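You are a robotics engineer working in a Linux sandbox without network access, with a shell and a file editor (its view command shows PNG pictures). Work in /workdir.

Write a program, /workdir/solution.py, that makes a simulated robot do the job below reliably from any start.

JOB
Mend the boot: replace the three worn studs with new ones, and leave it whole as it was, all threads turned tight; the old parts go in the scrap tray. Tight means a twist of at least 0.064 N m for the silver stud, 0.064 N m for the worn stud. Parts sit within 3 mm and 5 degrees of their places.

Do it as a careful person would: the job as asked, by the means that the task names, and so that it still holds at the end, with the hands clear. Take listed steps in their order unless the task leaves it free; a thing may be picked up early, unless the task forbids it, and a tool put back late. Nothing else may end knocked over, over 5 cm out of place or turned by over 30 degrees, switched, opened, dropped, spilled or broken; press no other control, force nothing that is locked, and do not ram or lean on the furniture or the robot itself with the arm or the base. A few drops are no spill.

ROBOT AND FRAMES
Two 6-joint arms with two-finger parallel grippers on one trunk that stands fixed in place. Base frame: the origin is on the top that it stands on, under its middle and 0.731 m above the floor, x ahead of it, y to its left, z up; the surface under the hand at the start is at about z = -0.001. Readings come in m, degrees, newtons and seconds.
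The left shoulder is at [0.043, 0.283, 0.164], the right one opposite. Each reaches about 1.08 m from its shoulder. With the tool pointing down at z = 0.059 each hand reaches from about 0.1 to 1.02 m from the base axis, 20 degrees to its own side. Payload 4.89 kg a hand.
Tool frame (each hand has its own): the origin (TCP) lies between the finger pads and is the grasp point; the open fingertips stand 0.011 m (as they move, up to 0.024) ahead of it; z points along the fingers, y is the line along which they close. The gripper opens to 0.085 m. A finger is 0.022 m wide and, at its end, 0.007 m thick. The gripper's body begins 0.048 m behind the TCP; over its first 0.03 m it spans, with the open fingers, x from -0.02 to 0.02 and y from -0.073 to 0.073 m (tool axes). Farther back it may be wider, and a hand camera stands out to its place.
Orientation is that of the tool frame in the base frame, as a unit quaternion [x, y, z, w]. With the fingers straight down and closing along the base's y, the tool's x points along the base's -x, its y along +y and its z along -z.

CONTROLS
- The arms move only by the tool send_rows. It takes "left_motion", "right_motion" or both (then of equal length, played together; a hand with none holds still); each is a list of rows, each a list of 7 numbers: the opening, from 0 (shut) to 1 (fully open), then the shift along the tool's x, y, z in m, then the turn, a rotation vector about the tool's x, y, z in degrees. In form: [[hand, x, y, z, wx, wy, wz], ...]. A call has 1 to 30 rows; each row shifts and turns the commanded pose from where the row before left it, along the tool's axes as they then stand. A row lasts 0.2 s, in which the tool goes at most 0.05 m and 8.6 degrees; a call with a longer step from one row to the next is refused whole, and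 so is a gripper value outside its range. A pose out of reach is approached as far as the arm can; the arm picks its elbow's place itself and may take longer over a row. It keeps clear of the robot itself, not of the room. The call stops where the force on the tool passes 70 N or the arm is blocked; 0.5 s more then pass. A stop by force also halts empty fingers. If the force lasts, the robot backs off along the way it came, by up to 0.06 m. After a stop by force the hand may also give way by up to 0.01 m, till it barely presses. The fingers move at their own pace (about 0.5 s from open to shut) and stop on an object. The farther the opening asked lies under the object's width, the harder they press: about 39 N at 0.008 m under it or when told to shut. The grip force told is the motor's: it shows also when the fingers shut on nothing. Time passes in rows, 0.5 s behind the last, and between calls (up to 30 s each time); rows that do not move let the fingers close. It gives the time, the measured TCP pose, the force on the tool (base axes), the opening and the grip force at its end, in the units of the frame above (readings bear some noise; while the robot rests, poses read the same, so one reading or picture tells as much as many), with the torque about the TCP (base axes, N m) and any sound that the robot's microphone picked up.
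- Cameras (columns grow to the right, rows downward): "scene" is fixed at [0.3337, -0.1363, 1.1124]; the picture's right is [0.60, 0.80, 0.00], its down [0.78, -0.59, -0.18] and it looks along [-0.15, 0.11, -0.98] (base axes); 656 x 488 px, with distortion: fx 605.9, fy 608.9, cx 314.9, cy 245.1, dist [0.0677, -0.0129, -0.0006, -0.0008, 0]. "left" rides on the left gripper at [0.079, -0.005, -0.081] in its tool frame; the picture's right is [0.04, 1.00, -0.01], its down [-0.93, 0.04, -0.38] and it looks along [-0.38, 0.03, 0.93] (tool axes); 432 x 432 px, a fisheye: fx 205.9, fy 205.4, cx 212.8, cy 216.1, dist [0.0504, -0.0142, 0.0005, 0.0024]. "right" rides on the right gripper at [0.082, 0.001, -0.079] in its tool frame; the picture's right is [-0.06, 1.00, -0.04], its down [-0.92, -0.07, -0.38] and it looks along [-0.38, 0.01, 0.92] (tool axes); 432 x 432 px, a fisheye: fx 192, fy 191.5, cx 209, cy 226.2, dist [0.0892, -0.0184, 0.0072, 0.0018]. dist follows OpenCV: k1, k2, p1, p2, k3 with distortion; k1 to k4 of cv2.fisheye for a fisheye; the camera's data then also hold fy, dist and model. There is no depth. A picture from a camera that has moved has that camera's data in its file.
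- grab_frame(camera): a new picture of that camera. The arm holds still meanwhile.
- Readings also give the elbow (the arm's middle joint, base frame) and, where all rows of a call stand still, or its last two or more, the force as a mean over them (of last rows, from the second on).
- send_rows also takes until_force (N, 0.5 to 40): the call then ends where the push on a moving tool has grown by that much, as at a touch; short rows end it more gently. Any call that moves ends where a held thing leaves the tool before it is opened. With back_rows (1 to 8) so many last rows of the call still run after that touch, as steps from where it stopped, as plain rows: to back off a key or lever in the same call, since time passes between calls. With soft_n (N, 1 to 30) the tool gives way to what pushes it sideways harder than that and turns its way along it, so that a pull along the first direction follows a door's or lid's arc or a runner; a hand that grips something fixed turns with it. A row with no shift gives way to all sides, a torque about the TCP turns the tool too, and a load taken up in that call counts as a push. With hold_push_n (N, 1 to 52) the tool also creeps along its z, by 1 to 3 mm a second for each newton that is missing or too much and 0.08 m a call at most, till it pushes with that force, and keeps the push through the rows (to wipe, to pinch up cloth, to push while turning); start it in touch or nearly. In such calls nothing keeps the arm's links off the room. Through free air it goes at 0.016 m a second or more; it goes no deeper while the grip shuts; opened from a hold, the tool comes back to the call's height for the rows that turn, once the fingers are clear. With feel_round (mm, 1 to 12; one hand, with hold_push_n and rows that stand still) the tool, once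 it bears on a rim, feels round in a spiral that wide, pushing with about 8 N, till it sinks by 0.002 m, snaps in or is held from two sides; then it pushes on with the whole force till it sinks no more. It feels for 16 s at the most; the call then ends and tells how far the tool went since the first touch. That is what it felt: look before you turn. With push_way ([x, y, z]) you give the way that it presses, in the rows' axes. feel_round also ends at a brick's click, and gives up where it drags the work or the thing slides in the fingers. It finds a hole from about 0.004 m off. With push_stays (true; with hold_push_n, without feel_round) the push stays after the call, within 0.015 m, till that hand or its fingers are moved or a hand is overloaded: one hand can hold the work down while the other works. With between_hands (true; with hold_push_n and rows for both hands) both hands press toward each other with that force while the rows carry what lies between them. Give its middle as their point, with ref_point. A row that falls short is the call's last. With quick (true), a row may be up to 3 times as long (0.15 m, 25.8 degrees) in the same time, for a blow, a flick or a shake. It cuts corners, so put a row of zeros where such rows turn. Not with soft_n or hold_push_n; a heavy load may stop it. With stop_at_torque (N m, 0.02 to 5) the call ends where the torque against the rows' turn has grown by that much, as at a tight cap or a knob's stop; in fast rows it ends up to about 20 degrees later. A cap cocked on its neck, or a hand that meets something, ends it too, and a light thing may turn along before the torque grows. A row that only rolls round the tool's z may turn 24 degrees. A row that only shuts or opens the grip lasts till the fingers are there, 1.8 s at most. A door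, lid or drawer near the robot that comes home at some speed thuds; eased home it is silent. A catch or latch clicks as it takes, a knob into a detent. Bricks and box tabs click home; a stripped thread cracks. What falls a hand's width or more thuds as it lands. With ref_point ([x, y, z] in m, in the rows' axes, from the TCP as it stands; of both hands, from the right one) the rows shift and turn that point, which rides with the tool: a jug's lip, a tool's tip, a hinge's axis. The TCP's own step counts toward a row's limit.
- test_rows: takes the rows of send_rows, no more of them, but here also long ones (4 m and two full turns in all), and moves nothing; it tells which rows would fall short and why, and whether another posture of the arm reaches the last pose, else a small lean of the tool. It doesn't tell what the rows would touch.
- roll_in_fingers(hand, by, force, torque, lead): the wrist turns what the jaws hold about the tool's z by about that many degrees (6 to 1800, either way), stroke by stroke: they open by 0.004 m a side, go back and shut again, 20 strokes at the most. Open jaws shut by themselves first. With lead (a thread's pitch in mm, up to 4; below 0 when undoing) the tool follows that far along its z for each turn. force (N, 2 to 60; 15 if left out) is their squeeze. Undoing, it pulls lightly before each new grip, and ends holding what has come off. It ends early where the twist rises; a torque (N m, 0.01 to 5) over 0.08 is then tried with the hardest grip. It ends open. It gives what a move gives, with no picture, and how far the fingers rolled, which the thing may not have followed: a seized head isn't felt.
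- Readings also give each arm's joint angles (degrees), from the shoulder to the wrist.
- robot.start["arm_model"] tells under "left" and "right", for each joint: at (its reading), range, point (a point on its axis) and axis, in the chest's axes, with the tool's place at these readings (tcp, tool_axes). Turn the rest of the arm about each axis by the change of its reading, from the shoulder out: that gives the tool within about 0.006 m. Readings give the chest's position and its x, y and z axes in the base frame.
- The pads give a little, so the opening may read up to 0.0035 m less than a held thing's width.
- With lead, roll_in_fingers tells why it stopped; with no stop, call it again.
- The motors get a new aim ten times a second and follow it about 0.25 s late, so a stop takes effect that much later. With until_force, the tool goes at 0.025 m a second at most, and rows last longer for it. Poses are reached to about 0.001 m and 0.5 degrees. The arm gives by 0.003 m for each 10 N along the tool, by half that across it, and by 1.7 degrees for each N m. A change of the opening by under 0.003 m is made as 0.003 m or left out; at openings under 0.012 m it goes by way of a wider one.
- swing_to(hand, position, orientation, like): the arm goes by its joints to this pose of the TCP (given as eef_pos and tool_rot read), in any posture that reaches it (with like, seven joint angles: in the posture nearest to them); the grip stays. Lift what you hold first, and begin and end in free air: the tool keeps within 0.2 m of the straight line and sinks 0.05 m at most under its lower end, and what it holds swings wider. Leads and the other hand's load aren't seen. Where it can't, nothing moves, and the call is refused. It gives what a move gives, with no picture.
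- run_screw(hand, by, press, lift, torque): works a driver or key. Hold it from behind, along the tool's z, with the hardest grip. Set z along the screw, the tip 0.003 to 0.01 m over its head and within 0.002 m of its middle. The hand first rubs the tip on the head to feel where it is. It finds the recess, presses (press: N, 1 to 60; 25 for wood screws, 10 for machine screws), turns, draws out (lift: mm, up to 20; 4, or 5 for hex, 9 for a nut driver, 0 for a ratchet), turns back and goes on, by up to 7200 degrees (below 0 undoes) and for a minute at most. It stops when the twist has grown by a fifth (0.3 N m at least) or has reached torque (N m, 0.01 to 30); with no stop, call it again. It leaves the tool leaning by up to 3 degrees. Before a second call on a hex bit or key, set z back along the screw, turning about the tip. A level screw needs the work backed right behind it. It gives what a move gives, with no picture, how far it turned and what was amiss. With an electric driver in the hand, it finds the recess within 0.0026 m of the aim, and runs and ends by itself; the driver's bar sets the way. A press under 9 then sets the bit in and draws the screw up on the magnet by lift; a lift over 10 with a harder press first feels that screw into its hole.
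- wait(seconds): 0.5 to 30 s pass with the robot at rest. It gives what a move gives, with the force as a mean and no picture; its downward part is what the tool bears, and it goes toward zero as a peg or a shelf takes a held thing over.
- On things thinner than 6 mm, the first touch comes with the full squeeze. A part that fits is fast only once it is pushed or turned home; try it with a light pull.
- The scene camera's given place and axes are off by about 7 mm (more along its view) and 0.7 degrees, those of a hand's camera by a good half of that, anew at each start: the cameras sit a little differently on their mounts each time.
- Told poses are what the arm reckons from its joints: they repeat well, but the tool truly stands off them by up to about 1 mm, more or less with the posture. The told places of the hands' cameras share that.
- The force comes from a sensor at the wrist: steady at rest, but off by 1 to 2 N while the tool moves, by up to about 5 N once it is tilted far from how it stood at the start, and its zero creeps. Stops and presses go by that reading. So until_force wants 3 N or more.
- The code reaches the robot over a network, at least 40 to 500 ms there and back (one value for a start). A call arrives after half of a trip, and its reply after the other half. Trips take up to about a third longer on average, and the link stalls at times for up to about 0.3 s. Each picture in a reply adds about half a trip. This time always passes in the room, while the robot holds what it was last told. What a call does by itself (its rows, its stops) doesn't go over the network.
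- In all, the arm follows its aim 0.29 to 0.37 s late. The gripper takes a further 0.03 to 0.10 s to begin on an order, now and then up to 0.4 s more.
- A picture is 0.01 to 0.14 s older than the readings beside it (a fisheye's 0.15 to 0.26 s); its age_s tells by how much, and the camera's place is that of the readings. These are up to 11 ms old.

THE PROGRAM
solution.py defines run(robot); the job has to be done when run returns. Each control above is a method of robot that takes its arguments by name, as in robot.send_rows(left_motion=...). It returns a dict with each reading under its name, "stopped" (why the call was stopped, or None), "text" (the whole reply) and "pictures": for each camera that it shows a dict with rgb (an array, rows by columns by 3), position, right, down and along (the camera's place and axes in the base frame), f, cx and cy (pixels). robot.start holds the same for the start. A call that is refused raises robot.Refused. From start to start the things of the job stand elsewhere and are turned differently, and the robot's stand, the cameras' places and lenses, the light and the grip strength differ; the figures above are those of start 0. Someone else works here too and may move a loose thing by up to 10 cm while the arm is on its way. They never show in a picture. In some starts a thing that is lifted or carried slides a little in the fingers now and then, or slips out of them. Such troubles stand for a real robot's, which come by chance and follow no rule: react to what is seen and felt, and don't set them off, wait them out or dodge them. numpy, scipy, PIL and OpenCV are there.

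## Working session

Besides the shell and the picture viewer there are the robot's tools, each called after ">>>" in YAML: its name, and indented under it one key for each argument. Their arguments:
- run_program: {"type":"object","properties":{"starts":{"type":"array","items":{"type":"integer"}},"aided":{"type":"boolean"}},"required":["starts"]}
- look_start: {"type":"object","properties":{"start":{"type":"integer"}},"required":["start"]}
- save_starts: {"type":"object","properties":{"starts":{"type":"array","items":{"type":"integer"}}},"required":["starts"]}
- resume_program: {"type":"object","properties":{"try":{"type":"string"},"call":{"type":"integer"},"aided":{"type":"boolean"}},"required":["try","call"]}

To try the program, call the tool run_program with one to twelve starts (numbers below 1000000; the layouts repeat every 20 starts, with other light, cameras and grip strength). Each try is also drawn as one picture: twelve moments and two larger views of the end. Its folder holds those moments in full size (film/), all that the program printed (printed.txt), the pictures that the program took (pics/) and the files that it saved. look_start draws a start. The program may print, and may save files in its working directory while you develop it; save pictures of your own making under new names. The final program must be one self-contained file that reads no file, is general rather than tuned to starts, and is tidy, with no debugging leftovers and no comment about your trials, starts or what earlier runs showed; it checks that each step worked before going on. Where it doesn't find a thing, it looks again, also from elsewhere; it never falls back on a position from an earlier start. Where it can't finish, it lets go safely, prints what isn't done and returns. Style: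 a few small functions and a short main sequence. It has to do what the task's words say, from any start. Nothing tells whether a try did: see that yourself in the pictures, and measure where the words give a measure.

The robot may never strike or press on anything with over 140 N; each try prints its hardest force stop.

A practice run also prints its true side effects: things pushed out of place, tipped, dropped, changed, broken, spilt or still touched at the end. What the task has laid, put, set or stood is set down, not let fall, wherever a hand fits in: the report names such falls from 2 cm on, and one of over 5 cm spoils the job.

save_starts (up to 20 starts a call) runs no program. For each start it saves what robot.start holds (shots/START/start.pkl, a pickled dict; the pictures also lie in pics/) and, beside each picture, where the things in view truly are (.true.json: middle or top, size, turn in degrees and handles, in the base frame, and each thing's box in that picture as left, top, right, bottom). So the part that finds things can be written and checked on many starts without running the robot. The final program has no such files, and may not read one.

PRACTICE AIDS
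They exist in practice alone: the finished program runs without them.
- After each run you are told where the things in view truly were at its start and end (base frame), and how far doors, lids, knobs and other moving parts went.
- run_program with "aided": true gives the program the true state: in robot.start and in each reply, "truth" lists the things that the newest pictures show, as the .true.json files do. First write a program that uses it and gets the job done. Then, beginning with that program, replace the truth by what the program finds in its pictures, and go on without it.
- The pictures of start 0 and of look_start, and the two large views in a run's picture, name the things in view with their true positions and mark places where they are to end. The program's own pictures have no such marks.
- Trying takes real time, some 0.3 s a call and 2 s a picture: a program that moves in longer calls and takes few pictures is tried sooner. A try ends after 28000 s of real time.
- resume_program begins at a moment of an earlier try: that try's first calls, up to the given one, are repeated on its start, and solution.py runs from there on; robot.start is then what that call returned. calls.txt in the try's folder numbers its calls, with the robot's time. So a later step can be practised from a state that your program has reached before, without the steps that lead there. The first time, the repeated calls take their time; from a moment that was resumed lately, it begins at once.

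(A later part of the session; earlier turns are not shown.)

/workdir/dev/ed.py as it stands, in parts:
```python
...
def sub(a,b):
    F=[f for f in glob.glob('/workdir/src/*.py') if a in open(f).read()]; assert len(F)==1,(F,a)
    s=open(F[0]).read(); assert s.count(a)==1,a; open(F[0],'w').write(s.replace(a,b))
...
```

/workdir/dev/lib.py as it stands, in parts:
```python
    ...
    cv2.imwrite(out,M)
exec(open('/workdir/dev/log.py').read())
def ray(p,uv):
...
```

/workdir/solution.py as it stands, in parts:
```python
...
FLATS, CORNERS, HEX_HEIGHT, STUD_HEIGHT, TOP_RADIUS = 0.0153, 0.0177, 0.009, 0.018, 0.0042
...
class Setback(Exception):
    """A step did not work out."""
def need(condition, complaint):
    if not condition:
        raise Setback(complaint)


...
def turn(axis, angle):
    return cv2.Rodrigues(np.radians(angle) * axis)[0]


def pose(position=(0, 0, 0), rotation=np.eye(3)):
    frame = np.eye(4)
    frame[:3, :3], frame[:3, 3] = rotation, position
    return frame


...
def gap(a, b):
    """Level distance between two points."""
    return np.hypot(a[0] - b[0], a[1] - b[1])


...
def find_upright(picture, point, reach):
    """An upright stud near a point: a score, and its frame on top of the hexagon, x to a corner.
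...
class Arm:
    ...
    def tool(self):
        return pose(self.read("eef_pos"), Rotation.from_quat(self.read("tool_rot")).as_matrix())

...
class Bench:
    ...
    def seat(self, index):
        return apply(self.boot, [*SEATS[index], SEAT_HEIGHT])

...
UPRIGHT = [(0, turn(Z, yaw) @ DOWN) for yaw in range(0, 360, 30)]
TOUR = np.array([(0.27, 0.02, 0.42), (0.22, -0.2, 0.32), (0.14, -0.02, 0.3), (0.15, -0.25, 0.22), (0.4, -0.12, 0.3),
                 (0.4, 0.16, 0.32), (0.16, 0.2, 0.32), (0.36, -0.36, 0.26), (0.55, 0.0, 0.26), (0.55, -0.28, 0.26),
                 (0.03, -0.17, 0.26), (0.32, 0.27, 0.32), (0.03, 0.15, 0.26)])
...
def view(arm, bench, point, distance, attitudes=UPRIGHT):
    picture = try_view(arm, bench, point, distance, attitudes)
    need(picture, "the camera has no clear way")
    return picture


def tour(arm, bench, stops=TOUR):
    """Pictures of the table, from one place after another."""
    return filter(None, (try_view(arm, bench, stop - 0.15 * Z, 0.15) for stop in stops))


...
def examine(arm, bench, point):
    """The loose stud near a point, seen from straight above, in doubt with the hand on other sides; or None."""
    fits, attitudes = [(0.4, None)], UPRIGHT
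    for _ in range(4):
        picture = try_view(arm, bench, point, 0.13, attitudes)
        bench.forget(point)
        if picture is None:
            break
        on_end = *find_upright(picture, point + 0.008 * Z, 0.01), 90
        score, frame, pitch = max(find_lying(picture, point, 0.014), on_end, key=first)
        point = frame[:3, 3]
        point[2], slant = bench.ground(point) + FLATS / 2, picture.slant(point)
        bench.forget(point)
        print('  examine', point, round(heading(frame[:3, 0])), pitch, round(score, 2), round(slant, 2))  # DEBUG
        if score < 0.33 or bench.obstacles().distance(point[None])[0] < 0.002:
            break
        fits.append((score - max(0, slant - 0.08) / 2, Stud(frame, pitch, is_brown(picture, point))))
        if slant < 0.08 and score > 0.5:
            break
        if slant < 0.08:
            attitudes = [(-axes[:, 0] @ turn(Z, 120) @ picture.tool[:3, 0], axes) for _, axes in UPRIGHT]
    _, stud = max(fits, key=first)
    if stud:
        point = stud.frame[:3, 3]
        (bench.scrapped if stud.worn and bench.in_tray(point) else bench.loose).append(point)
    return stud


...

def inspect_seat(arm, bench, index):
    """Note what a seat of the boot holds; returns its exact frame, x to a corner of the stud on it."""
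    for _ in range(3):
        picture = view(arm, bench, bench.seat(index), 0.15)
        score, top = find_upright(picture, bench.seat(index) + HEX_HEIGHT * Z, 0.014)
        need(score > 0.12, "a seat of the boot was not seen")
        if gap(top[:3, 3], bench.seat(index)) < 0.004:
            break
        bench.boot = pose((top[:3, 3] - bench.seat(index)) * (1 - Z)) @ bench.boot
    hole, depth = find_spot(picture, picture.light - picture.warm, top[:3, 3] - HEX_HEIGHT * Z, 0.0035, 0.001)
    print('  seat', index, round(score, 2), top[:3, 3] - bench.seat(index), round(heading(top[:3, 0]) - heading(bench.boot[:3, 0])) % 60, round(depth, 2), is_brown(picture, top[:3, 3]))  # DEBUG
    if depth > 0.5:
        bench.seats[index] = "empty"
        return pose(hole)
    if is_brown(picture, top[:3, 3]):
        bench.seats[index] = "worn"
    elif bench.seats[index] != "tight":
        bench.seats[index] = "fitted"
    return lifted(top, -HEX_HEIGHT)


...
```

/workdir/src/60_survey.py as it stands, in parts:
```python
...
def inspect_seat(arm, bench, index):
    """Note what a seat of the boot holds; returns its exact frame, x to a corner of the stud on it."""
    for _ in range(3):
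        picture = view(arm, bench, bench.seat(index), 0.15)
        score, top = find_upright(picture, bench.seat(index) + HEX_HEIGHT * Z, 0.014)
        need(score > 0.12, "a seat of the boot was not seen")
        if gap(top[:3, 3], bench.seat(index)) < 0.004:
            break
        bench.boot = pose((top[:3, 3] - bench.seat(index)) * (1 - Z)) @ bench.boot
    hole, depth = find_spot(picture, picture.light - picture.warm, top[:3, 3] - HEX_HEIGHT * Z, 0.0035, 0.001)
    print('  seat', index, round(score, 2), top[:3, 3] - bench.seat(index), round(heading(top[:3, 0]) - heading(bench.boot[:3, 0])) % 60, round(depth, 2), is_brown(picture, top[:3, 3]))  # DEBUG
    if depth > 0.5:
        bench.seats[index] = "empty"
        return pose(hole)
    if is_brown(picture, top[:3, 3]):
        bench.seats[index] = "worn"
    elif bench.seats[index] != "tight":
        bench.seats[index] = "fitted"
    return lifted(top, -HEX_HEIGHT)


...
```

```bash
cd /workdir && cat src/40_arm.py src/50_plan.py; cat final.sh build.sh; cat dev/ed.py; cat dev/sum.sh dev/st.sh dev/sb.sh
```

```text
# ---------------------------------------------------------------- moving

def row_move(row):
    return pose(row[1:4], Rotation.from_rotvec(row[4:], degrees=True).as_matrix())


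def row_count(a, b):
    """How many rows it takes from one pose to another at full speed."""
    angle = np.degrees(np.arccos(np.clip((np.trace(a[:3, :3].T @ b[:3, :3]) - 1) / 2, -1, 1)))
    return max(np.linalg.norm(b[:3, 3] - a[:3, 3]) / 0.045, angle / 8)


class Arm:
    """One arm: its readings and its moves."""

    def __init__(self, robot, side):
        self.robot, self.side, self.reply = robot, side, robot.start
        self.linkage = Linkage(robot.start, side)
        self.aim, self.opening, self.unloaded = self.tool, min(self.width, 0.085), 0.0
        self.camera = Camera(robot.start["pictures"][side], self.tool)

    def read(self, name):
        return np.array(self.reply[f"{self.side}_{name}"])

    @property
    def tool(self):
        return pose(self.read("eef_pos"), Rotation.from_quat(self.read("tool_rot")).as_matrix())

    @property
    def joints(self):
        return self.read("joint angles")[[0, 1, 3, 4, 5, 6]]

    @property
    def width(self):
        return float(self.read("gripper_width"))

    @property
    def force(self):
        return self.read("mean force" if f"{self.side}_mean force" in self.reply else "ft_force")

    @property
    def roll(self):
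        """The wrist's angle, growing as a stud is screwed in."""
        return self.linkage.sign * self.joints[5]

    @property
    def twisting(self):
        """The torque against screwing in."""
        return self.read("wrist_torque")[2]

    @property
    def holding(self):
        return self.read("finger_force") > 4 and self.width > self.opening + 0.0015

    def row(self, shift=(0, 0, 0), swing=(0, 0, 0)):
        return [round(self.opening / 0.085, 4), *map(float, shift), *map(float, swing)]

    def row_between(self, start, goal):
        """The row from one pose to another, in the steps of 0.1 mm that the controls take."""
        move = np.linalg.inv(start) @ goal
        swing = Rotation.from_matrix(move[:3, :3]).as_rotvec(degrees=True)
        return self.row(np.round(move[:3, 3], 4), np.round(swing, 2))

    def rest(self, count=2):
        return [self.row()] * count

    def jaws(self, opening):
        self.opening = opening
        return [self.row()]

    def twist(self, angle, advance=0.0, pace=23.5):
        """Rows that roll the tool about its axis."""
        count = max(1, int(np.ceil(abs(angle) / pace)))
        steps = np.diff(np.round(np.linspace(0, advance, count + 1), 4))
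        return [self.row((0, 0, step), (0, 0, angle / count)) for step in steps]

    def rows_through(self, path, speed=1.0):
        rows, here = [], self.aim
        for start, goal in zip([here] + path, path):
            count = int(np.ceil(row_count(start, goal) / speed + 1e-6))
            for i in range(count):
                rows.append(self.row_between(here, between(start, goal, (i + 1) / count)))
                here = here @ row_move(rows[-1])
        return rows

    def send(self, rows, **options):
        """Play the rows and keep track of the pose that they command; returns why they were stopped, or None."""
        for batch in (rows[i:i + 30] for i in range(0, len(rows), 30)):
            self.reply = self.robot.send_rows(**{f"{self.side}_motion": batch}, **options)
            stop = self.reply["stopped"] or ("out of reach" if "out of reach" in self.reply["text"] else None)
            for row in batch:
                self.aim = self.aim @ row_move(row)
            if not stop and "until_force" in options and self.tool[2, 3] > self.aim[2, 3] + 0.002:
                stop = "a touch"  # one that comes after the last row is not told
            if stop or "hold_push_n" in options or gap(self.aim[:3, 3], self.tool[:3, 3]) > 0.003:
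                self.aim = lifted(self.tool, 0 if stop else -GIVE * options.get("hold_push_n", 0))
            if stop:
                return stop
        return None

    def can_follow(self, path):
        """Whether the controls, which keep the robot off itself, would take a path."""
        path = path[::len(path) // 28 + 1] + path[-1:]
        rows = [self.row_between(start, goal) for start, goal in zip([self.aim] + path, path)]
        return "short" not in self.robot.test_rows(**{f"{self.side}_motion": rows})["text"]

    def follow(self, path, speed=1.0):
        stop = self.send(self.rows_through(path, min(speed, 0.5) if self.holding else speed))
        need(not stop, stop)

    def rise(self):
        self.follow([lifted(self.aim, HOVER)], 0.2)

    def lower(self, goal, beyond=0.0):
        """Sink to a pose, or beyond it; returns how far above it something was met, or None."""
        self.unloaded = self.force[2]
        heights = [*np.arange(self.aim[2, 3] - goal[2, 3], 0.004, -0.004), *np.arange(0.003, -beyond, -0.001), -beyond]
        stop = self.send(self.rows_through([lifted(goal, height) for height in heights]), until_force=3.5)
        need(not stop or not ("left the tool" in stop or "out of reach" in stop), stop)
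        return self.tool[2, 3] - goal[2, 3] if stop else None

    def sweep(self, start, goal):
        """Poses, each within a row of the last, along a straight line in joint space."""
        count = int(np.abs(goal - start).max() / 0.8) + 2
        fine = [self.linkage.chain(q)[0] for q in np.linspace(start, goal, count)]
        path = [fine[0]]
        for this, following in zip(fine[1:], fine[2:]):
            if row_count(path[-1], following) > 0.97:
                path.append(this)
        return path[1:] + [fine[-1]]

    def look(self):
        self.reply = self.robot.wait(seconds=0.5)
        if row_count(self.aim, self.tool) > 0.05:
            self.aim = self.tool
        return Picture(self.robot.grab_frame(camera=self.side)["pictures"][self.side]["rgb"], self.camera, self.tool)


def stow(arm, spare):
    """Make way, then draw the spare arm in, stand it upright and turn its shoulder away from the work."""
    if np.abs(spare.joints - STOWING[-1]).max() > 5:
        arm.follow([pose([0.4, max(arm.tool[1, 3], 0.1), 0.33], DOWN)])
        for q in STOWING:
            spare.follow(spare.sweep(spare.joints, q))
    need(np.abs(spare.joints - STOWING[-1]).max() <= 5, "the spare arm did not reach its place")


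# ---------------------------------------------------------------- planning

def fixtures(spare):
    """Boxes round the stowed spare arm, the robot's mast and all that lies to either side of the work space."""
    foot = pose(spare.base * (1 - Z))
    arm = [ball(sphere[:3], sphere[3]) for sphere in spare.spheres(STOWING[-1])[:9]]
    arm += [box(foot, 0 * Z, 0.17 * Z, 0.066), ball(apply(foot, -0.01 * Z), 0.078),
            box(spare.chain(STOWING[-1])[0], -0.25 * Z, -0.08 * Z, 0.11)]
    mast = [box(pose(-0.015 * X), 0 * Z, 0.04 * Z, 0.053), box(pose(), (-0.12, -0.026, 0.083), (0.076, 0.026, 0.114)),
            box(pose(0.11 * Z, turn(Y, -14)), 0 * Z, Z, 0.025)]
    sides = [box(pose(), (-1, -1, 0), (1, -0.5, 1)), box(pose(), (0.18, 0.38, 0), (1, 1, 0.15))]
    return arm + mast + sides


class Bench:
    """What is known of the table and the things on it."""

    def __init__(self, spare):
        self.height, self.wall = -0.005, pose(0.6 * X)
        self.boot = self.tray = self.block = None
        self.seats = ["unseen"] * len(SEATS)        # then "worn", "empty", "fitted" or "tight"
        self.filled = set(range(len(BLOCK_HOLES)))  # the holes of the block that hold a stud
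        self.loose, self.scrapped = [], []          # where studs lie about, and where worn ones lie in the tray
        self.tried = []                             # the grips that have been tried on loose studs
        self.awkward = []                           # the holds with which the block could not be reached
        self.trouble = None                         # where the hand was at the last setback
        self.spare, self.fixed = spare, fixtures(spare.linkage)

    def obstacles(self, without=None):
        """Everything in the way, leaving out a stud at the given point."""
        boxes = self.fixed + [box(pose(), (-1, -1, -1), (1, 1, self.height)), box(self.wall, (0, -1, 0), (1, 1, 1)),
                              box(self.wall, (-0.28, -1, 0.745), (1, 1, 1))]
        studs = self.loose + [point + 0.004 * Z for point in self.scrapped]
        if self.boot is not None:
            sole = SOLE_HEIGHT
            boxes += [box(self.boot, *STAND),
                      box(self.boot, (-0.125, -0.028, 0), (0, 0.028, sole - 0.01), 0.01),
                      box(self.boot, (0.005, -0.038, 0.07), (0.095, 0.036, sole - 0.01), 0.01),
                      box(self.boot, (0.09, -0.025, 0.1), (0.132, 0.02, sole - 0.01), 0.01)]
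            studs += [self.seat(i) + 0.008 * Z for i in range(len(SEATS))]
        if self.block is not None:
            boxes += [box(self.block, np.multiply(BLOCK_SIZE, (-0.5, -0.5, 0)), np.multiply(BLOCK_SIZE, (0.5, 0.5, 1)))]
            studs += [self.hole(i) + 0.008 * Z for i in self.filled]
        if self.tray is not None:
            x, y, rim = np.multiply(TRAY_SIZE, (0.5, 0.5, 1)) - 0.002
            boxes += [box(self.tray, low, high, 0.002) for s in (-1, 1) for low, high in (
                ((s * x, -y, 0), (s * x, y, rim)), ((-x, s * y, 0), (x, s * y, rim)))]
        return Obstacles(boxes + [ball(point, 0.012) for point in studs
                                  if without is None or np.linalg.norm(point - without) > 0.015])

    def grounds(self):
        """The heights of all that a stud can lie on."""
        return self.height + np.array([0, TRAY_FLOOR, STAND[1][2], BLOCK_SIZE[2], SOLE_HEIGHT])

    def ground(self, point):
        """The height of what lies under a point."""
        local = within(self.boot, point)[:2]
        over = [True, self.in_tray(point), np.all((local > STAND[0][:2]) & (local < STAND[1][:2])),
                np.all(2 * np.abs(within(self.block, point)[:2]) < BLOCK_SIZE[:2]),
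                point[2] > 0.1 and cv2.pointPolygonTest(np.float32(SOLE), tuple(local), False) > 0]
        return self.grounds()[over].max()

    def in_tray(self, point):
        return np.all(2 * np.abs(within(self.tray, point)[:2]) < TRAY_SIZE[:2])

    def missing(self):
        """How many of the studs are not accounted for."""
        return NEW_STUDS + self.seats.count("empty") - len(self.filled) - len(self.loose) - len(self.scrapped)

    def forget(self, point):
        self.loose = [other for other in self.loose if gap(other, point) > 0.012]

    def seat(self, index):
        return apply(self.boot, [*SEATS[index], SEAT_HEIGHT])

    def free_holes(self):
        return [i for i in range(len(BLOCK_HOLES)) if i not in self.filled]

    def hole(self, index):
        return apply(self.block, [BLOCK_HOLES[index], 0, BLOCK_SIZE[2]])


class Planner:
    """Finds poses and paths on which the arm and the hand keep clear of the obstacles."""

    def __init__(self, arm, bench, opening, target=None):
        self.arm, self.obstacles = arm, bench.obstacles(target)
        self.hand = hand_spheres(opening, arm.camera.mount)

    def room(self, tool, q=None, slack=0.0):
        """The least clearance in a pose, with the fingers taken as that much higher; negative out of reach."""
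        q = self.arm.linkage.joints(tool) if q is None else q
        if q is None:
            return -1.0
        hand = apply(tool, self.hand[:, :3]) + np.outer(self.hand[:, 2] > -0.01, slack * Z)
        links = self.arm.linkage.spheres(q)
        return (self.obstacles.distance(np.vstack([hand, links[:, :3]])) - [*self.hand[:, 3], *links[:, 3]]).min()

    def can_land(self, tool, least=0.0015):
        """Whether the hand can sink from above to a pose with its fingers on the ground."""
        over = lifted(tool, HOVER)
        q = self.arm.linkage.joints(over, RESERVE)
        return q is not None and self.room(tool, slack=least + 0.002) > least and self.room(over, q) > least

    def exits(self, tool):
        """Poses in free air that can be reached from a pose by going up or backing off."""
        found, least = [], min(self.room(tool), 0.004) - 0.002
        for way in (Z, (Z - tool[:3, 2]) / 2, -tool[:3, 2]):
            for i in range(31):
                here = pose(way * 0.01 * i) @ tool
                room = self.room(here)
                if room < least or (i and here[2, 3] > 0.36):
                    break
                if room > 0.015 and i % 3 == 0:
                    found.append(here)
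            if found and found[-1][2, 3] > 0.22:
                break
        return sorted(found, key=lambda here: here[2, 3])

    def clear(self, start, end, at_first=0.014):
        """Whether the straight line between two sets of joint angles runs through free air, or soon gets there."""
        count = int(np.abs((end - start) * [1, 1, 1, 0.5, 0.5, 0.2]).max()) + 2
        return all(self.room(self.arm.linkage.chain(q)[0], q) > min(0.014, at_first + 0.002 * i)
                   for i, q in enumerate(np.linspace(start, end, count)))

    def route(self, goal):
        """A clear path from where the tool is to a pose, or None."""
        outs, ins = self.exits(self.arm.aim), self.exits(goal)
        for height in np.arange(0, 0.37, 0.04) if outs and ins else ():
            out, over = (next((p for p in poses if p[2, 3] >= height), poses[-1]) for poses in (outs, ins))
            start, end = map(self.arm.linkage.joints, (out, over))
            if self.clear(start, end):
                return [out, out] + self.arm.sweep(start, end) + [over, goal]
        return None

    def retreat(self):
        """Move out into the open over the table, by way of any posture that is clear."""
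        arm, chance, out = self.arm, np.random.default_rng(0), self.exits(self.arm.aim)[-1:]
        start, end = arm.linkage.joints(out[0]) if out else arm.joints, arm.linkage.joints(pose(HOME, DOWN))
        room = self.room(arm.linkage.chain(start)[0], start)
        for spread in np.linspace(0, 50, 400):
            via = np.clip((start + end) / 2 + spread * chance.normal(size=6), *arm.linkage.limits)
            if self.clear(start, via, room - 0.001) and self.clear(via, end):
                path = 2 * out + arm.sweep(start, via) + arm.sweep(via, end)
                if arm.can_follow(path):
                    return arm.follow(path)
        raise Setback("the arm has no clear way out")

    def ranked(self, options, least=0.003):
        """Of (cost, pose) pairs, the poses that can be taken: the roomiest and nearest first."""
        scored = []
        for cost, tool in options:
            q = self.arm.linkage.joints(tool, RESERVE)
            room = -1.0 if q is None else self.room(tool, q)
            if room > least:
                scored.append((cost + 0.008 / min(room, 0.02) + np.abs(q - self.arm.joints).max() / 400, tool))
        return [tool for _, tool in sorted(scored, key=first)]

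    def go(self, options, least=0.003, sink=0.0):
        """Move to the best of the poses that there is a path to and that it can sink from; returns it, or None."""
        tools = self.ranked(options, least)[:25]
        for tool in tools:
            path = self.route(tool)
            if path and self.arm.can_follow(path + [lifted(tool, -sink)]):
                self.arm.follow(path)
                return tool
        if tools and np.linalg.norm(self.arm.aim[:3, 3] - HOME) > 0.02:
            self.retreat()
            return self.go(options, least, sink)
        return None

    def hover(self, options, least=0.0015):
        """Move to just above the best of the poses that the hand can sink to; returns it, or None."""
        above = [(cost + sum(0.3 for more in (2, 4) if not self.can_land(tool, more * least)), lifted(tool, HOVER))
                 for cost, tool in options if self.can_land(tool, least)]
        over = self.go(above, least, HOVER + 0.003)
        return None if over is None else lifted(over, -HOVER)


#!/bin/sh
cd /workdir; cat src/*.py | grep -v '# DEBUG$' > solution.py; python3 -c "import solution"
#!/bin/sh
cd /workdir; cat src/*.py dev/log.py ${1:-dev/e0.py} dev/wrap.py > solution.py; python3 -c "import solution"
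import re,glob
def sub(a,b):
    F=[f for f in glob.glob('/workdir/src/*.py') if a in open(f).read()]; assert len(F)==1,(F,a)
    s=open(F[0]).read(); assert s.count(a)==1,a; open(F[0],'w').write(s.replace(a,b))
def subfn(name,new,indent=''):
    pat=rf'^{indent}def {name}\(.*?(?=^{indent}(?:def |class |@)|^\S|\Z)' if indent else rf'^def {name}\(.*?(?=^(?:def |class |# ---)|\Z)'
    F=[f for f in glob.glob('/workdir/src/*.py') if re.search(pat,open(f).read(),re.S|re.M)]; assert len(F)==1,(F,name)
    s=open(F[0]).read(); m=re.search(pat,s,re.S|re.M); tail=s[m.end():]
    open(F[0],'w').write(s[:m.start()]+(new.strip('\n')+('\n\n' if tail.startswith(' ') else '\n\n\n') if new else '')+tail)
#!/bin/sh
for d in runs/$1*; do echo "== ${d#runs/}: $(tail -1 $d/log.txt | cut -c1-60) | $(grep 'Setback' $d/log.txt | sed 's/Setback: //; s/stopped in row.*: //; s/; the commanded.*//' | cut -c1-50 | uniq -c | tr -s ' ' | tr '\n' ';') $(grep -c 'leant' $d/log.txt)"; done
for d in runs/$1*; do echo "${d#runs/} mouth $(grep '  mouth' $d/log.txt | awk '{printf "%.1f ", $2*1000}') set $(grep '  set down' $d/log.txt | awk '{printf "%.1f ", $3*1000}') tilts $(grep '  hole' $d/log.txt | sed 's/.*tilt//' | awk '{printf "%d/%.1f ", 90-$1, $2*1000}') hops $(grep -c '  hop' $d/log.txt) tight $(grep '  tight' $d/log.txt | awk '{printf "%s ", $2}')"; done
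#!/bin/sh
# setbacks with context: sb.sh RUN [lines before] [max setbacks]
for d in runs/$1*; do echo "== $d $(grep STATE $d/log.txt | tail -1 | tr -d "',")"; grep -v '^  #.*j6=[-0-9.]*\( STOP\)\?$' $d/log.txt | grep -v 'picture\|^     err\|  seat \|  twist\|torque grew\|  block \|  tray \|^STATE\|^cal\|boot err' | grep -m ${3:-3} -B ${2:-3} 'Setback\|Error' | cut -c1-230; done
```

```bash
cd /workdir && cat > tmp/e.py <<'EOF'
import sys; sys.path.insert(0,'/workdir/dev')
from ed import *
sub('''def tour(arm, bench, stops=TOUR):''','''def other_side(picture):
    """Attitudes that favour the hand a third of a turn on from where it was for a picture."""
    return [(-axes[:, 0] @ turn(Z, 120) @ picture.tool[:3, 0], axes) for _, axes in UPRIGHT]


def tour(arm, bench, stops=TOUR):''')
sub('''            attitudes = [(-axes[:, 0] @ turn(Z, 120) @ picture.tool[:3, 0], axes) for _, axes in UPRIGHT]
    _, stud''','''            attitudes = other_side(picture)
    _, stud''')
sub('''def inspect_seat(arm, bench, index):
    """Note what a seat of the boot holds; returns its exact frame, x to a corner of the stud on it."""
    for _ in range(3):
        picture = view(arm, bench, bench.seat(index), 0.15)
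        score, top = find_upright(picture, bench.seat(index) + HEX_HEIGHT * Z, 0.014)
        need(score > 0.12, "a seat of the boot was not seen")
        if gap(top[:3, 3], bench.seat(index)) < 0.004:
            break
        bench.boot = pose((top[:3, 3] - bench.seat(index)) * (1 - Z)) @ bench.boot
''','''def view_seat(arm, bench, index):
    """A picture of a seat from straight above, and the frame on top of what it holds; a moved boot is followed."""
    attitudes = UPRIGHT
    for _ in range(4):
        picture = view(arm, bench, bench.seat(index), 0.15, attitudes)
        score, top = find_upright(picture, bench.seat(index) + HEX_HEIGHT * Z, 0.014)
        if score < 0.12:
            attitudes = other_side(picture)
        elif gap(top[:3, 3], bench.seat(index)) < 0.004:
            return picture, top
        else:
            bench.boot = pose((top[:3, 3] - bench.seat(index)) * (1 - Z)) @ bench.boot
    raise Setback("a seat of the boot was not seen")


def inspect_seat(arm, bench, index):
    """Note what a seat of the boot holds; returns its exact frame, x to a corner of the stud on it."""
    picture, top = view_seat(arm, bench, index)
''')
EOF
python3 tmp/e.py && ./final.sh && wc -l solution.py && grep -n "print\|open(\|DEBUG\|truth" solution.py; awk 'length>120' solution.py; python3 -m pyflakes solution.py 2>&1 | head
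```

```text
1408 solution.py
320:    outer = ndimage.percentile_filter(patch, 30, footprint=disc(15.2, 14.8))
1394:        print("Setback:", setback)
1406:            print("The boot is mended: all six studs are tight and the worn ones are in the tray.")
1408:    print(f"Not done. The seats are: {', '.join(bench.seats)}. Worn studs in the tray: {len(bench.scrapped)}.")
python3.13: No module named pyflakes
```

```bash
cd /workdir && sed -i "s/print('  seat', index, round(score, 2), /print('  seat', index, /" src/60_survey.py && ./final.sh && cp solution.py tmp/final_v1.py && md5sum solution.py
```

```text
41a7dfdb1e4ad1e06414d82265ff131a  solution.py
```

>>> run_program:
  starts: [200,201,202,203,204,205,206,207,208,209,210,211]
  aided: false

```text
start 200: the program ran to its end; ended at 1166 s after 603 calls; force stops 0; side effects: none; picture: runs/041_start200/film.png
truly, at the start (base frame, m): silver stud middle [0.16, -0.243, 0.006], turned -74.0 degrees; silver stud middle [0.302, 0.173, 0.152], turned -87.0 degrees; silver stud middle [0.258, 0.045, 0.152], turned -87.0 degrees; silver stud middle [0.248, -0.186, 0.023], turned -38.0 degrees; silver stud middle [0.154, -0.125, 0.006], turned -16.0 degrees; silver stud middle [0.31, -0.013, 0.152], turned -87.0 degrees; worn stud middle [0.261, 0.171, 0.152], turned -87.0 degrees; worn stud middle [0.316, 0.047, 0.152], turned -87.0 degrees; worn stud middle [0.264, -0.015, 0.152], turned -87.0 degrees; scrap tray top [0.386, -0.136, 0.003], turned -119.0 degrees; rugby boot middle [0.286, 0.074, 0.072], turned -87.0 degrees
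truly, at the end (base frame, m): silver stud middle [0.316, 0.047, 0.152], turned 40.0 degrees; silver stud middle [0.302, 0.172, 0.152], turned -88.0 degrees; silver stud middle [0.258, 0.044, 0.152], turned -88.0 degrees; silver stud middle [0.261, 0.171, 0.152], turned 51.0 degrees; silver stud middle [0.263, -0.015, 0.152], turned 30.0 degrees; silver stud middle [0.309, -0.014, 0.152], turned -88.0 degrees; worn stud middle [0.396, -0.12, 0.015], turned 90.0 degrees; worn stud middle [0.376, -0.154, 0.015], turned 90.0 degrees; worn stud middle [0.405, -0.102, 0.015], turned 90.0 degrees; scrap tray top [0.386, -0.136, 0.003], turned -119.0 degrees; rugby boot middle [0.285, 0.074, 0.072], turned -88.0 degrees; scrap tray middle [0.386, -0.136, 0.01], turned -119.0 degrees; stud block middle [0.248, -0.188, 0.008], turned -102.0 degrees
The boot is mended: all six studs are tight and the worn ones are in the tray.

start 201: the program ran to its end; ended at 1150 s after 595 calls; force stops 0; side effects: none; picture: runs/041_start201/film.png
truly, at the start (base frame, m): silver stud middle [0.133, -0.222, -0.001], turned 175.0 degrees; silver stud middle [0.284, 0.101, 0.145], turned -91.0 degrees; silver stud middle [0.232, -0.024, 0.145], turned -91.0 degrees; silver stud middle [0.213, -0.246, 0.016], turned 114.0 degrees; silver stud middle [0.176, -0.339, -0.001], turned -174.0 degrees; silver stud middle [0.279, -0.085, 0.145], turned -91.0 degrees; worn stud middle [0.243, 0.102, 0.145], turned -91.0 degrees; worn stud middle [0.29, -0.025, 0.145], turned -91.0 degrees; worn stud middle [0.234, -0.084, 0.145], turned -91.0 degrees; scrap tray top [0.321, -0.255, -0.004], turned -88.0 degrees; scrap tray middle [0.321, -0.255, 0.003], turned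 -88.0 degrees; rugby boot middle [0.261, 0.003, 0.065], turned -91.0 degrees
truly, at the end (base frame, m): silver stud middle [0.231, -0.085, 0.145], turned 20.0 degrees; silver stud middle [0.283, 0.1, 0.145], turned -92.0 degrees; silver stud middle [0.23, -0.025, 0.145], turned -92.0 degrees; silver stud middle [0.242, 0.101, 0.145], turned 158.0 degrees; silver stud middle [0.288, -0.026, 0.145], turned 30.0 degrees; silver stud middle [0.277, -0.086, 0.145], turned -92.0 degrees; worn stud middle [0.318, -0.236, 0.008], turned 90.0 degrees; worn stud middle [0.322, -0.275, 0.008], turned 120.0 degrees; worn stud middle [0.323, -0.295, 0.008], turned 120.0 degrees; scrap tray top [0.321, -0.255, -0.004], turned -88.0 degrees; rugby boot middle [0.26, 0.003, 0.065], turned -92.0 degrees; scrap tray middle [0.321, -0.255, 0.003], turned -88.0 degrees; stud block middle [0.211, -0.247, 0.001], turned -103.0 degrees
The boot is mended: all six studs are tight and the worn ones are in the tray.

start 202: the program ran to its end; ended at 1053 s after 566 calls; force stops 0; side effects: none; picture: runs/041_start202/film.png
truly, at the start (base frame, m): silver stud middle [0.137, -0.179, 0.006], turned 25.0 degrees; silver stud middle [0.272, 0.163, 0.152], turned -91.0 degrees; silver stud middle [0.221, 0.038, 0.152], turned -91.0 degrees; silver stud middle [0.196, -0.208, 0.023], turned -155.0 degrees; silver stud middle [0.257, -0.276, 0.006], turned 9.0 degrees; silver stud middle [0.27, -0.023, 0.152], turned -91.0 degrees; worn stud middle [0.231, 0.164, 0.152], turned -91.0 degrees; worn stud middle [0.279, 0.037, 0.152], turned -91.0 degrees; worn stud middle [0.224, -0.022, 0.152], turned -91.0 degrees; scrap tray top [0.302, -0.155, 0.003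], turned -85.0 degrees; rugby boot middle [0.251, 0.066, 0.072], turned -91.0 degrees
truly, at the end (base frame, m): silver stud middle [0.279, 0.038, 0.152], turned 36.0 degrees; silver stud middle [0.271, 0.164, 0.152], turned -90.0 degrees; silver stud middle [0.221, 0.038, 0.152], turned -90.0 degrees; silver stud middle [0.23, 0.164, 0.152], turned -80.0 degrees; silver stud middle [0.223, -0.022, 0.152], turned -40.0 degrees; silver stud middle [0.269, -0.022, 0.152], turned -90.0 degrees; worn stud middle [0.302, -0.175, 0.015], turned 60.0 degrees; worn stud middle [0.318, -0.133, 0.015], turned 30.0 degrees; worn stud middle [0.285, -0.176, 0.015], turned 30.0 degrees; scrap tray top [0.302, -0.155, 0.003], turned -85.0 degrees; rugby boot middle [0.25, 0.066, 0.072], turned -90.0 degrees; scrap tray middle [0.302, -0.155, 0.01], turned -85.0 degrees; stud block middle [0.195, -0.208, 0.008], turned -90.0 degrees
The boot is mended: all six studs are tight and the worn ones are in the tray.

start 203: the program ran to its end; ended at 1090 s after 563 calls; force stops 0; side effects: none; picture: runs/041_start203/film.png
truly, at the start (base frame, m): silver stud middle [0.095, -0.067, 0.004], turned 41.0 degrees; silver stud middle [0.272, 0.125, 0.149], turned -97.0 degrees; silver stud middle [0.208, 0.006, 0.149], turned -97.0 degrees; silver stud middle [0.186, -0.256, 0.02], turned 23.0 degrees; silver stud middle [0.139, -0.206, 0.004], turned -168.0 degrees; silver stud middle [0.249, -0.059, 0.149], turned -97.0 degrees; worn stud middle [0.231, 0.13, 0.149], turned -97.0 degrees; worn stud middle [0.265, -0.001, 0.149], turned -97.0 degrees; worn stud middle [0.204, -0.054, 0.149], turned -97.0 degrees; scrap tray top [0.345, -0.199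, 0.0], turned -91.0 degrees; rugby boot middle [0.24, 0.031, 0.07], turned -97.0 degrees
truly, at the end (base frame, m): silver stud middle [0.266, -0.001, 0.149], turned 31.0 degrees; silver stud middle [0.208, 0.006, 0.149], turned -97.0 degrees; silver stud middle [0.232, 0.13, 0.149], turned 100.0 degrees; silver stud middle [0.204, -0.054, 0.149], turned 18.0 degrees; silver stud middle [0.25, -0.059, 0.149], turned -97.0 degrees; worn stud middle [0.344, -0.18, 0.012], turned 120.0 degrees; worn stud middle [0.344, -0.22, 0.012], turned 120.0 degrees; worn stud middle [0.344, -0.198, 0.012], turned 120.0 degrees; scrap tray top [0.345, -0.199, 0.0], turned -91.0 degrees; rugby boot middle [0.24, 0.03, 0.07], turned -97.0 degrees; scrap tray middle [0.345, -0.199, 0.007], turned -91.0 degrees
The boot is mended: all six studs are tight and the worn ones are in the tray.

start 204: the program ran to its end; ended at 1151 s after 632 calls; force stops 0; side effects: none; picture: runs/041_start204/film.png
truly, at the start (base frame, m): silver stud middle [0.165, -0.347, 0.002], turned -100.0 degrees; silver stud middle [0.312, 0.076, 0.147], turned -94.0 degrees; silver stud middle [0.254, -0.047, 0.147], turned -94.0 degrees; silver stud middle [0.271, -0.275, 0.018], turned -6.0 degrees; silver stud middle [0.192, -0.195, 0.002], turned 56.0 degrees; silver stud middle [0.299, -0.11, 0.147], turned -94.0 degrees; worn stud middle [0.271, 0.079, 0.147], turned -94.0 degrees; worn stud middle [0.312, -0.05, 0.147], turned -94.0 degrees; worn stud middle [0.253, -0.107, 0.147], turned -94.0 degrees; scrap tray top [0.398, -0.283, -0.002], turned -93.0 degrees; rugby boot middle [0.285, -0.02, 0.067], turned -94.0 degrees; scrap tray middle [0.398, -0.283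, 0.005], turned -93.0 degrees; stud block middle [0.271, -0.275, 0.003], turned -75.0 degrees
truly, at the end (base frame, m): silver stud middle [0.313, -0.051, 0.147], turned 90.0 degrees; silver stud middle [0.313, 0.075, 0.147], turned -94.0 degrees; silver stud middle [0.255, -0.047, 0.147], turned -94.0 degrees; silver stud middle [0.272, 0.078, 0.147], turned 38.0 degrees; silver stud middle [0.254, -0.107, 0.147], turned 21.0 degrees; silver stud middle [0.3, -0.11, 0.147], turned -94.0 degrees; worn stud middle [0.4, -0.261, 0.01], turned 120.0 degrees; worn stud middle [0.396, -0.305, 0.01], turned 120.0 degrees; worn stud middle [0.398, -0.284, 0.01], turned 120.0 degrees; scrap tray top [0.398, -0.283, -0.002], turned -93.0 degrees; rugby boot middle [0.286, -0.021, 0.067], turned -94.0 degrees
The boot is mended: all six studs are tight and the worn ones are in the tray.

start 205: the program ran to its end; ended at 1117 s after 657 calls; force stops 0; side effects: none; picture: runs/041_start205/film.png
truly, at the start (base frame, m): silver stud middle [0.18, -0.328, 0.002], turned -105.0 degrees; silver stud middle [0.297, 0.167, 0.148], turned -95.0 degrees; silver stud middle [0.237, 0.046, 0.148], turned -95.0 degrees; silver stud middle [0.222, -0.176, 0.018], turned 60.0 degrees; silver stud middle [0.164, -0.291, 0.002], turned -49.0 degrees; silver stud middle [0.281, -0.018, 0.148], turned -95.0 degrees; worn stud middle [0.257, 0.171, 0.148], turned -95.0 degrees; worn stud middle [0.295, 0.041, 0.148], turned -95.0 degrees; worn stud middle [0.235, -0.014, 0.148], turned -95.0 degrees; scrap tray top [0.34, -0.178, -0.002], turned -89.0 degrees; rugby boot middle [0.269, 0.071, 0.068], turned -95.0 degrees
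truly, at the end (base frame, m): silver stud middle [0.235, -0.014, 0.148], turned 21.0 degrees; silver stud middle [0.297, 0.167, 0.148], turned -95.0 degrees; silver stud middle [0.256, 0.17, 0.148], turned 110.0 degrees; worn stud middle [0.34, -0.158, 0.01], turned 90.0 degrees; worn stud middle [0.339, -0.199, 0.01], turned 119.0 degrees; worn stud middle [0.34, -0.178, 0.01], turned 120.0 degrees; scrap tray top [0.34, -0.178, -0.002], turned -89.0 degrees; rugby boot middle [0.268, 0.071, 0.068], turned -95.0 degrees; scrap tray middle [0.34, -0.178, 0.005], turned -89.0 degrees; stud block middle [0.222, -0.176, 0.003], turned -98.0 degrees
Setback: the stud was missed
The boot is mended: all six studs are tight and the worn ones are in the tray.

start 206: the program ran to its end; ended at 1083 s after 583 calls; force stops 0; side effects: none; picture: runs/041_start206/film.png
truly, at the start (base frame, m): silver stud middle [0.119, -0.007, 0.006], turned -16.0 degrees; silver stud middle [0.283, 0.17, 0.151], turned -95.0 degrees; silver stud middle [0.224, 0.049, 0.151], turned -95.0 degrees; silver stud middle [0.187, -0.181, 0.022], turned -10.0 degrees; silver stud middle [0.123, -0.243, 0.006], turned 151.0 degrees; silver stud middle [0.268, -0.015, 0.151], turned -95.0 degrees; worn stud middle [0.243, 0.174, 0.151], turned -95.0 degrees; worn stud middle [0.282, 0.044, 0.151], turned -95.0 degrees; worn stud middle [0.222, -0.011, 0.151], turned -95.0 degrees; scrap tray top [0.314, -0.206, 0.002], turned -84.0 degrees; rugby boot middle [0.255, 0.074, 0.072], turned -95.0 degrees
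truly, at the end (base frame, m): silver stud middle [0.223, -0.012, 0.151], turned -161.0 degrees; silver stud middle [0.285, 0.17, 0.151], turned -95.0 degrees; silver stud middle [0.225, 0.048, 0.151], turned -95.0 degrees; silver stud middle [0.244, 0.173, 0.151], turned 48.0 degrees; silver stud middle [0.283, 0.043, 0.151], turned -89.0 degrees; silver stud middle [0.268, -0.016, 0.151], turned -95.0 degrees; worn stud middle [0.312, -0.185, 0.014], turned 120.0 degrees; worn stud middle [0.317, -0.224, 0.014], turned 119.0 degrees; worn stud middle [0.316, -0.247, 0.014], turned 120.0 degrees; scrap tray top [0.314, -0.206, 0.002], turned -84.0 degrees; rugby boot middle [0.256, 0.074, 0.072], turned -95.0 degrees; scrap tray middle [0.314, -0.206, 0.009], turned -84.0 degrees; stud block middle [0.187, -0.181, 0.007], turned -106.0 degrees
The boot is mended: all six studs are tight and the worn ones are in the tray.

start 207: the program ran to its end; ended at 1387 s after 711 calls; force stops 0; side effects: none; picture: runs/041_start207/film.png
truly, at the start (base frame, m): silver stud middle [0.157, 0.053, 0.0], turned -57.0 degrees; silver stud middle [0.29, 0.188, 0.146], turned -91.0 degrees; silver stud middle [0.237, 0.064, 0.146], turned -91.0 degrees; silver stud middle [0.229, -0.172, 0.017], turned -28.0 degrees; silver stud middle [0.154, -0.283, 0.0], turned -160.0 degrees; silver stud middle [0.285, 0.003, 0.146], turned -91.0 degrees; worn stud middle [0.249, 0.189, 0.146], turned -91.0 degrees; worn stud middle [0.295, 0.062, 0.146], turned -91.0 degrees; worn stud middle [0.239, 0.004, 0.146], turned -91.0 degrees; scrap tray top [0.354, -0.152, -0.003], turned -69.0 degrees
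truly, at the end (base frame, m): silver stud middle [0.239, 0.003, 0.146], turned -40.0 degrees; silver stud middle [0.285, 0.002, 0.146], turned -91.0 degrees; worn stud middle [0.348, -0.134, 0.009], turned 150.0 degrees; worn stud middle [0.362, -0.171, 0.009], turned 150.0 degrees; worn stud middle [0.339, -0.115, 0.009], turned 150.0 degrees; scrap tray top [0.354, -0.152, -0.003], turned -69.0 degrees; rugby boot middle [0.266, 0.091, 0.066], turned -91.0 degrees; scrap tray middle [0.354, -0.152, 0.004], turned -69.0 degrees; stud block middle [0.229, -0.172, 0.002], turned -77.0 degrees
Setback: the stud was missed
Setback: stopped in row 8 (left hand): the held thing left the tool; the commanded pose is now the measured one
The boot is mended: all six studs are tight and the worn ones are in the tray.

start 208: the program ran to its end; ended at 1294 s after 598 calls; force stops 0; side effects: none; picture: runs/041_start208/film.png
truly, at the start (base frame, m): silver stud middle [0.127, -0.061, 0.005], turned 106.0 degrees; silver stud middle [0.257, 0.145, 0.151], turned -88.0 degrees; silver stud middle [0.211, 0.017, 0.151], turned -88.0 degrees; silver stud middle [0.202, -0.2, 0.022], turned -109.0 degrees; silver stud middle [0.184, -0.296, 0.005], turned 34.0 degrees; silver stud middle [0.262, -0.041, 0.151], turned -88.0 degrees; worn stud middle [0.216, 0.144, 0.151], turned -88.0 degrees; worn stud middle [0.269, 0.019, 0.151], turned -88.0 degrees; worn stud middle [0.216, -0.042, 0.151], turned -88.0 degrees; scrap tray top [0.313, -0.222, 0.002], turned -83.0 degrees; scrap tray middle [0.313, -0.222, 0.009], turned -83.0 degrees; rugby boot middle [0.239, 0.046, 0.071], turned -88.0 degrees; stud block middle [0.202, -0.2, 0.007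], turned -94.0 degrees
truly, at the end (base frame, m): silver stud middle [0.27, 0.019, 0.151], turned 30.0 degrees; silver stud middle [0.257, 0.145, 0.151], turned -88.0 degrees; silver stud middle [0.212, 0.017, 0.151], turned -88.0 degrees; silver stud middle [0.216, 0.144, 0.151], turned -96.0 degrees; silver stud middle [0.216, -0.043, 0.151], turned -161.0 degrees; silver stud middle [0.262, -0.041, 0.151], turned -88.0 degrees; worn stud middle [0.309, -0.204, 0.014], turned 120.0 degrees; worn stud middle [0.316, -0.243, 0.014], turned 119.0 degrees; worn stud middle [0.308, -0.184, 0.014], turned 120.0 degrees; scrap tray top [0.313, -0.222, 0.002], turned -83.0 degrees; rugby boot middle [0.24, 0.046, 0.071], turned -88.0 degrees; scrap tray middle [0.313, -0.222, 0.009], turned -83.0 degrees; stud block middle [0.202, -0.2, 0.007], turned -94.0 degrees
The boot is mended: all six studs are tight and the worn ones are in the tray.

start 209: the program ran to its end; ended at 1243 s after 628 calls; force stops 0; side effects: none; picture: runs/041_start209/film.png
truly, at the start (base frame, m): silver stud middle [0.229, -0.339, 0.007], turned 83.0 degrees; silver stud middle [0.35, 0.138, 0.153], turned -93.0 degrees; silver stud middle [0.293, 0.015, 0.153], turned -93.0 degrees; silver stud middle [0.261, -0.217, 0.023], turned -85.0 degrees; silver stud middle [0.183, -0.177, 0.007], turned -147.0 degrees; silver stud middle [0.339, -0.048, 0.153], turned -93.0 degrees; worn stud middle [0.309, 0.141, 0.153], turned -93.0 degrees; worn stud middle [0.351, 0.012, 0.153], turned -93.0 degrees; worn stud middle [0.293, -0.045, 0.153], turned -93.0 degrees; scrap tray top [0.364, -0.271, 0.003], turned -98.0 degrees; rugby boot middle [0.324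, 0.042, 0.073], turned -93.0 degrees; scrap tray middle [0.364, -0.271, 0.01], turned -98.0 degrees
truly, at the end (base frame, m): silver stud middle [0.293, -0.045, 0.153], turned -150.0 degrees; silver stud middle [0.35, 0.138, 0.153], turned -93.0 degrees; silver stud middle [0.293, 0.015, 0.153], turned -93.0 degrees; silver stud middle [0.309, 0.14, 0.153], turned -9.0 degrees; silver stud middle [0.351, 0.012, 0.153], turned 99.0 degrees; silver stud middle [0.339, -0.048, 0.153], turned -93.0 degrees; worn stud middle [0.367, -0.252, 0.015], turned 120.0 degrees; worn stud middle [0.361, -0.29, 0.015], turned 120.0 degrees; worn stud middle [0.358, -0.311, 0.015], turned 120.0 degrees; scrap tray top [0.365, -0.271, 0.003], turned -98.0 degrees; rugby boot middle [0.324, 0.041, 0.073], turned -93.0 degrees; stud block middle [0.261, -0.218, 0.008], turned -101.0 degrees; scrap tray middle [0.365, -0.271, 0.01], turned -98.0 degrees
Setback: a stud is no longer where it lay
The boot is mended: all six studs are tight and the worn ones are in the tray.

start 210: the program ran to its end; ended at 1194 s after 671 calls; force stops 0; side effects: none; picture: runs/041_start210/film.png
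truly, at the start (base frame, m): silver stud middle [0.085, -0.153, 0.005], turned -149.0 degrees; silver stud middle [0.203, 0.116, 0.151], turned -86.0 degrees; silver stud middle [0.163, -0.013, 0.151], turned -86.0 degrees; silver stud middle [0.141, -0.26, 0.021], turned 48.0 degrees; silver stud middle [0.084, -0.113, 0.005], turned 71.0 degrees; silver stud middle [0.216, -0.069, 0.151], turned -86.0 degrees; worn stud middle [0.162, 0.113, 0.151], turned -86.0 degrees; worn stud middle [0.221, -0.009, 0.151], turned -86.0 degrees; worn stud middle [0.17, -0.073, 0.151], turned -86.0 degrees; scrap tray top [0.272, -0.252, 0.001], turned -85.0 degrees; rugby boot middle [0.19, 0.017, 0.071], turned -86.0 degrees
truly, at the end (base frame, m): silver stud middle [0.17, -0.073, 0.151], turned -171.0 degrees; silver stud middle [0.204, 0.115, 0.151], turned -86.0 degrees; silver stud middle [0.163, -0.014, 0.151], turned -86.0 degrees; silver stud middle [0.163, 0.112, 0.151], turned 149.0 degrees; silver stud middle [0.221, -0.01, 0.151], turned 80.0 degrees; silver stud middle [0.216, -0.07, 0.151], turned -86.0 degrees; worn stud middle [0.269, -0.233, 0.013], turned 120.0 degrees; worn stud middle [0.274, -0.272, 0.013], turned 120.0 degrees; worn stud middle [0.269, -0.212, 0.013], turned 120.0 degrees; scrap tray top [0.272, -0.252, 0.001], turned -85.0 degrees; rugby boot middle [0.19, 0.016, 0.071], turned -86.0 degrees; scrap tray middle [0.272, -0.252, 0.008], turned -85.0 degrees
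Setback: the stud was missed
The boot is mended: all six studs are tight and the worn ones are in the tray.

start 211: the program ran to its end; ended at 1099 s after 598 calls; force stops 0; side effects: none; picture: runs/041_start211/film.png
truly, at the start (base frame, m): silver stud middle [0.181, -0.111, 0.001], turned 33.0 degrees; silver stud middle [0.299, 0.175, 0.147], turned -99.0 degrees; silver stud middle [0.23, 0.059, 0.147], turned -99.0 degrees; silver stud middle [0.217, -0.151, 0.017], turned -38.0 degrees; silver stud middle [0.136, -0.231, 0.001], turned -40.0 degrees; silver stud middle [0.269, -0.008, 0.147], turned -99.0 degrees; worn stud middle [0.259, 0.182, 0.147], turned -99.0 degrees; worn stud middle [0.287, 0.05, 0.147], turned -99.0 degrees; worn stud middle [0.223, -0.001, 0.147], turned -99.0 degrees; scrap tray top [0.312, -0.221, -0.003], turned -94.0 degrees; rugby boot middle [0.263, 0.082, 0.067], turned -99.0 degrees; scrap tray middle [0.312, -0.221, 0.004], turned -94.0 degrees
truly, at the end (base frame, m): silver stud middle [0.223, -0.002, 0.147], turned -160.0 degrees; silver stud middle [0.298, 0.175, 0.147], turned -99.0 degrees; silver stud middle [0.23, 0.058, 0.147], turned -99.0 degrees; silver stud middle [0.257, 0.181, 0.147], turned 50.0 degrees; silver stud middle [0.287, 0.049, 0.147], turned -150.0 degrees; silver stud middle [0.269, -0.009, 0.147], turned -99.0 degrees; worn stud middle [0.311, -0.202, 0.009], turned 120.0 degrees; worn stud middle [0.309, -0.241, 0.009], turned 120.0 degrees; worn stud middle [0.309, -0.261, 0.009], turned 120.0 degrees; scrap tray top [0.312, -0.222, -0.003], turned -94.0 degrees; rugby boot middle [0.263, 0.082, 0.067], turned -99.0 degrees; stud block middle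 [0.218, -0.152, 0.002], turned -99.0 degrees; scrap tray middle [0.312, -0.222, 0.004], turned -94.0 degrees
The boot is mended: all six studs are tight and the worn ones are in the tray.
```

View /workdir/runs/041_start207/film.png

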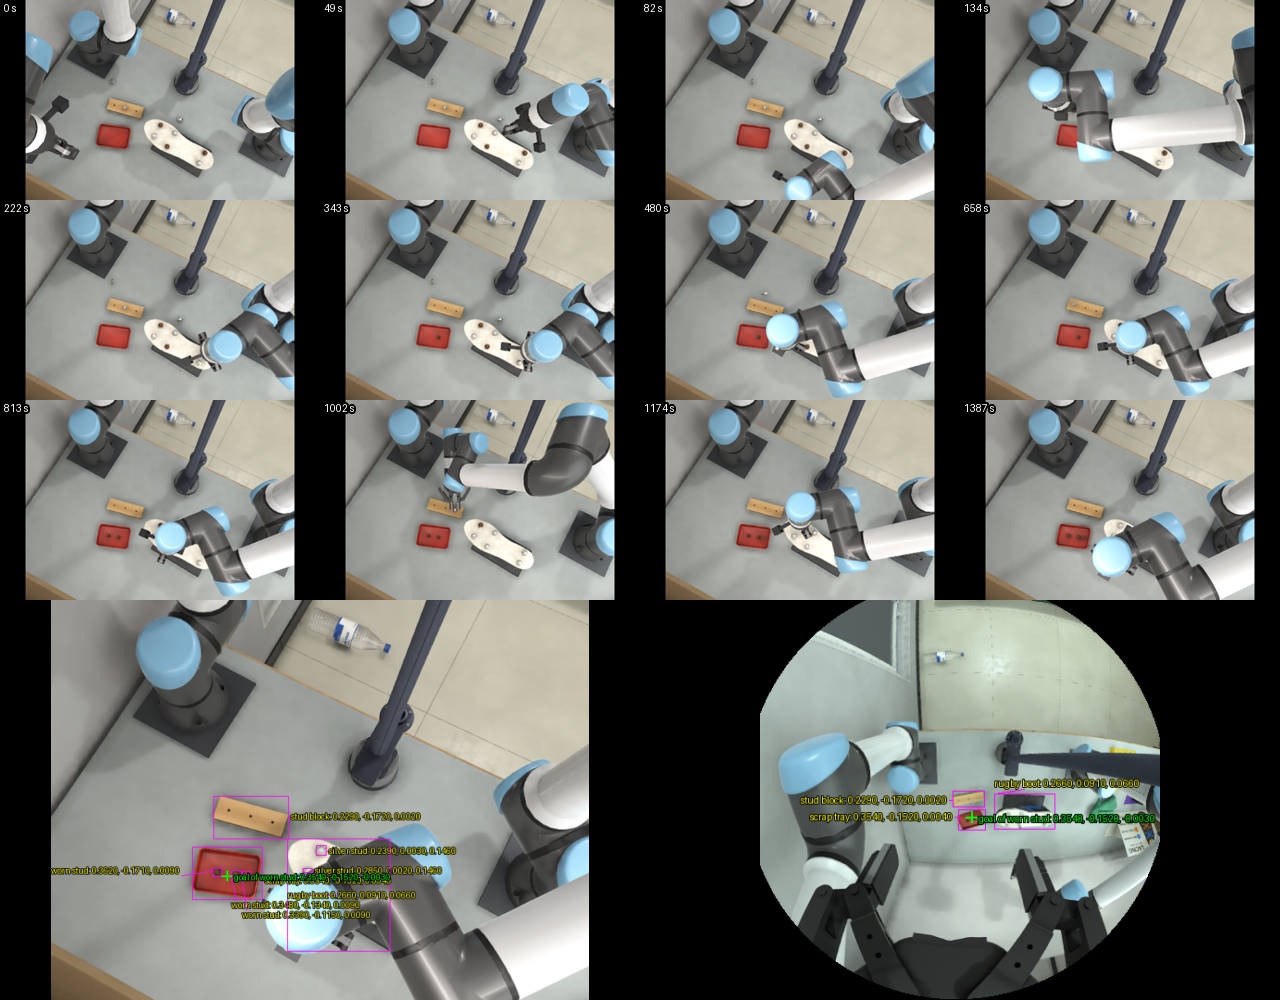

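```bash
cd /workdir && ls runs/041_start207 runs/041_start207/film; ls runs/041_start207/pics | tail -12; cat runs/041_start207/printed.txt; tail -5 runs/041_start207/calls.txt | cut -c1-200
```

```text
runs/041_start207:
calls.txt
film
film.png
pics
printed.txt
solution.py

runs/041_start207/film:
00_0s.png
01_49s.png
02_82s.png
03_134s.png
04_222s.png
05_343s.png
06_480s.png
07_658s.png
08_813s.png
09_1002s.png
10_1174s.png
11_1387s.png
749_left.json
749_left.png
753_left.json
753_left.png
757_left.json
757_left.png
761_left.json
761_left.png
765_left.json
765_left.png
769_left.json
769_left.png
Setback: the stud was missed
Setback: stopped in row 8 (left hand): the held thing left the tool; the commanded pose is now the measured one
The boot is mended: all six studs are tight and the worn ones are in the tray.
707 1380.4 s send_rows
708 1381.5 s send_rows
709 1383.0 s send_rows
710 1383.3 s test_rows
711 1387.0 s send_rows
```

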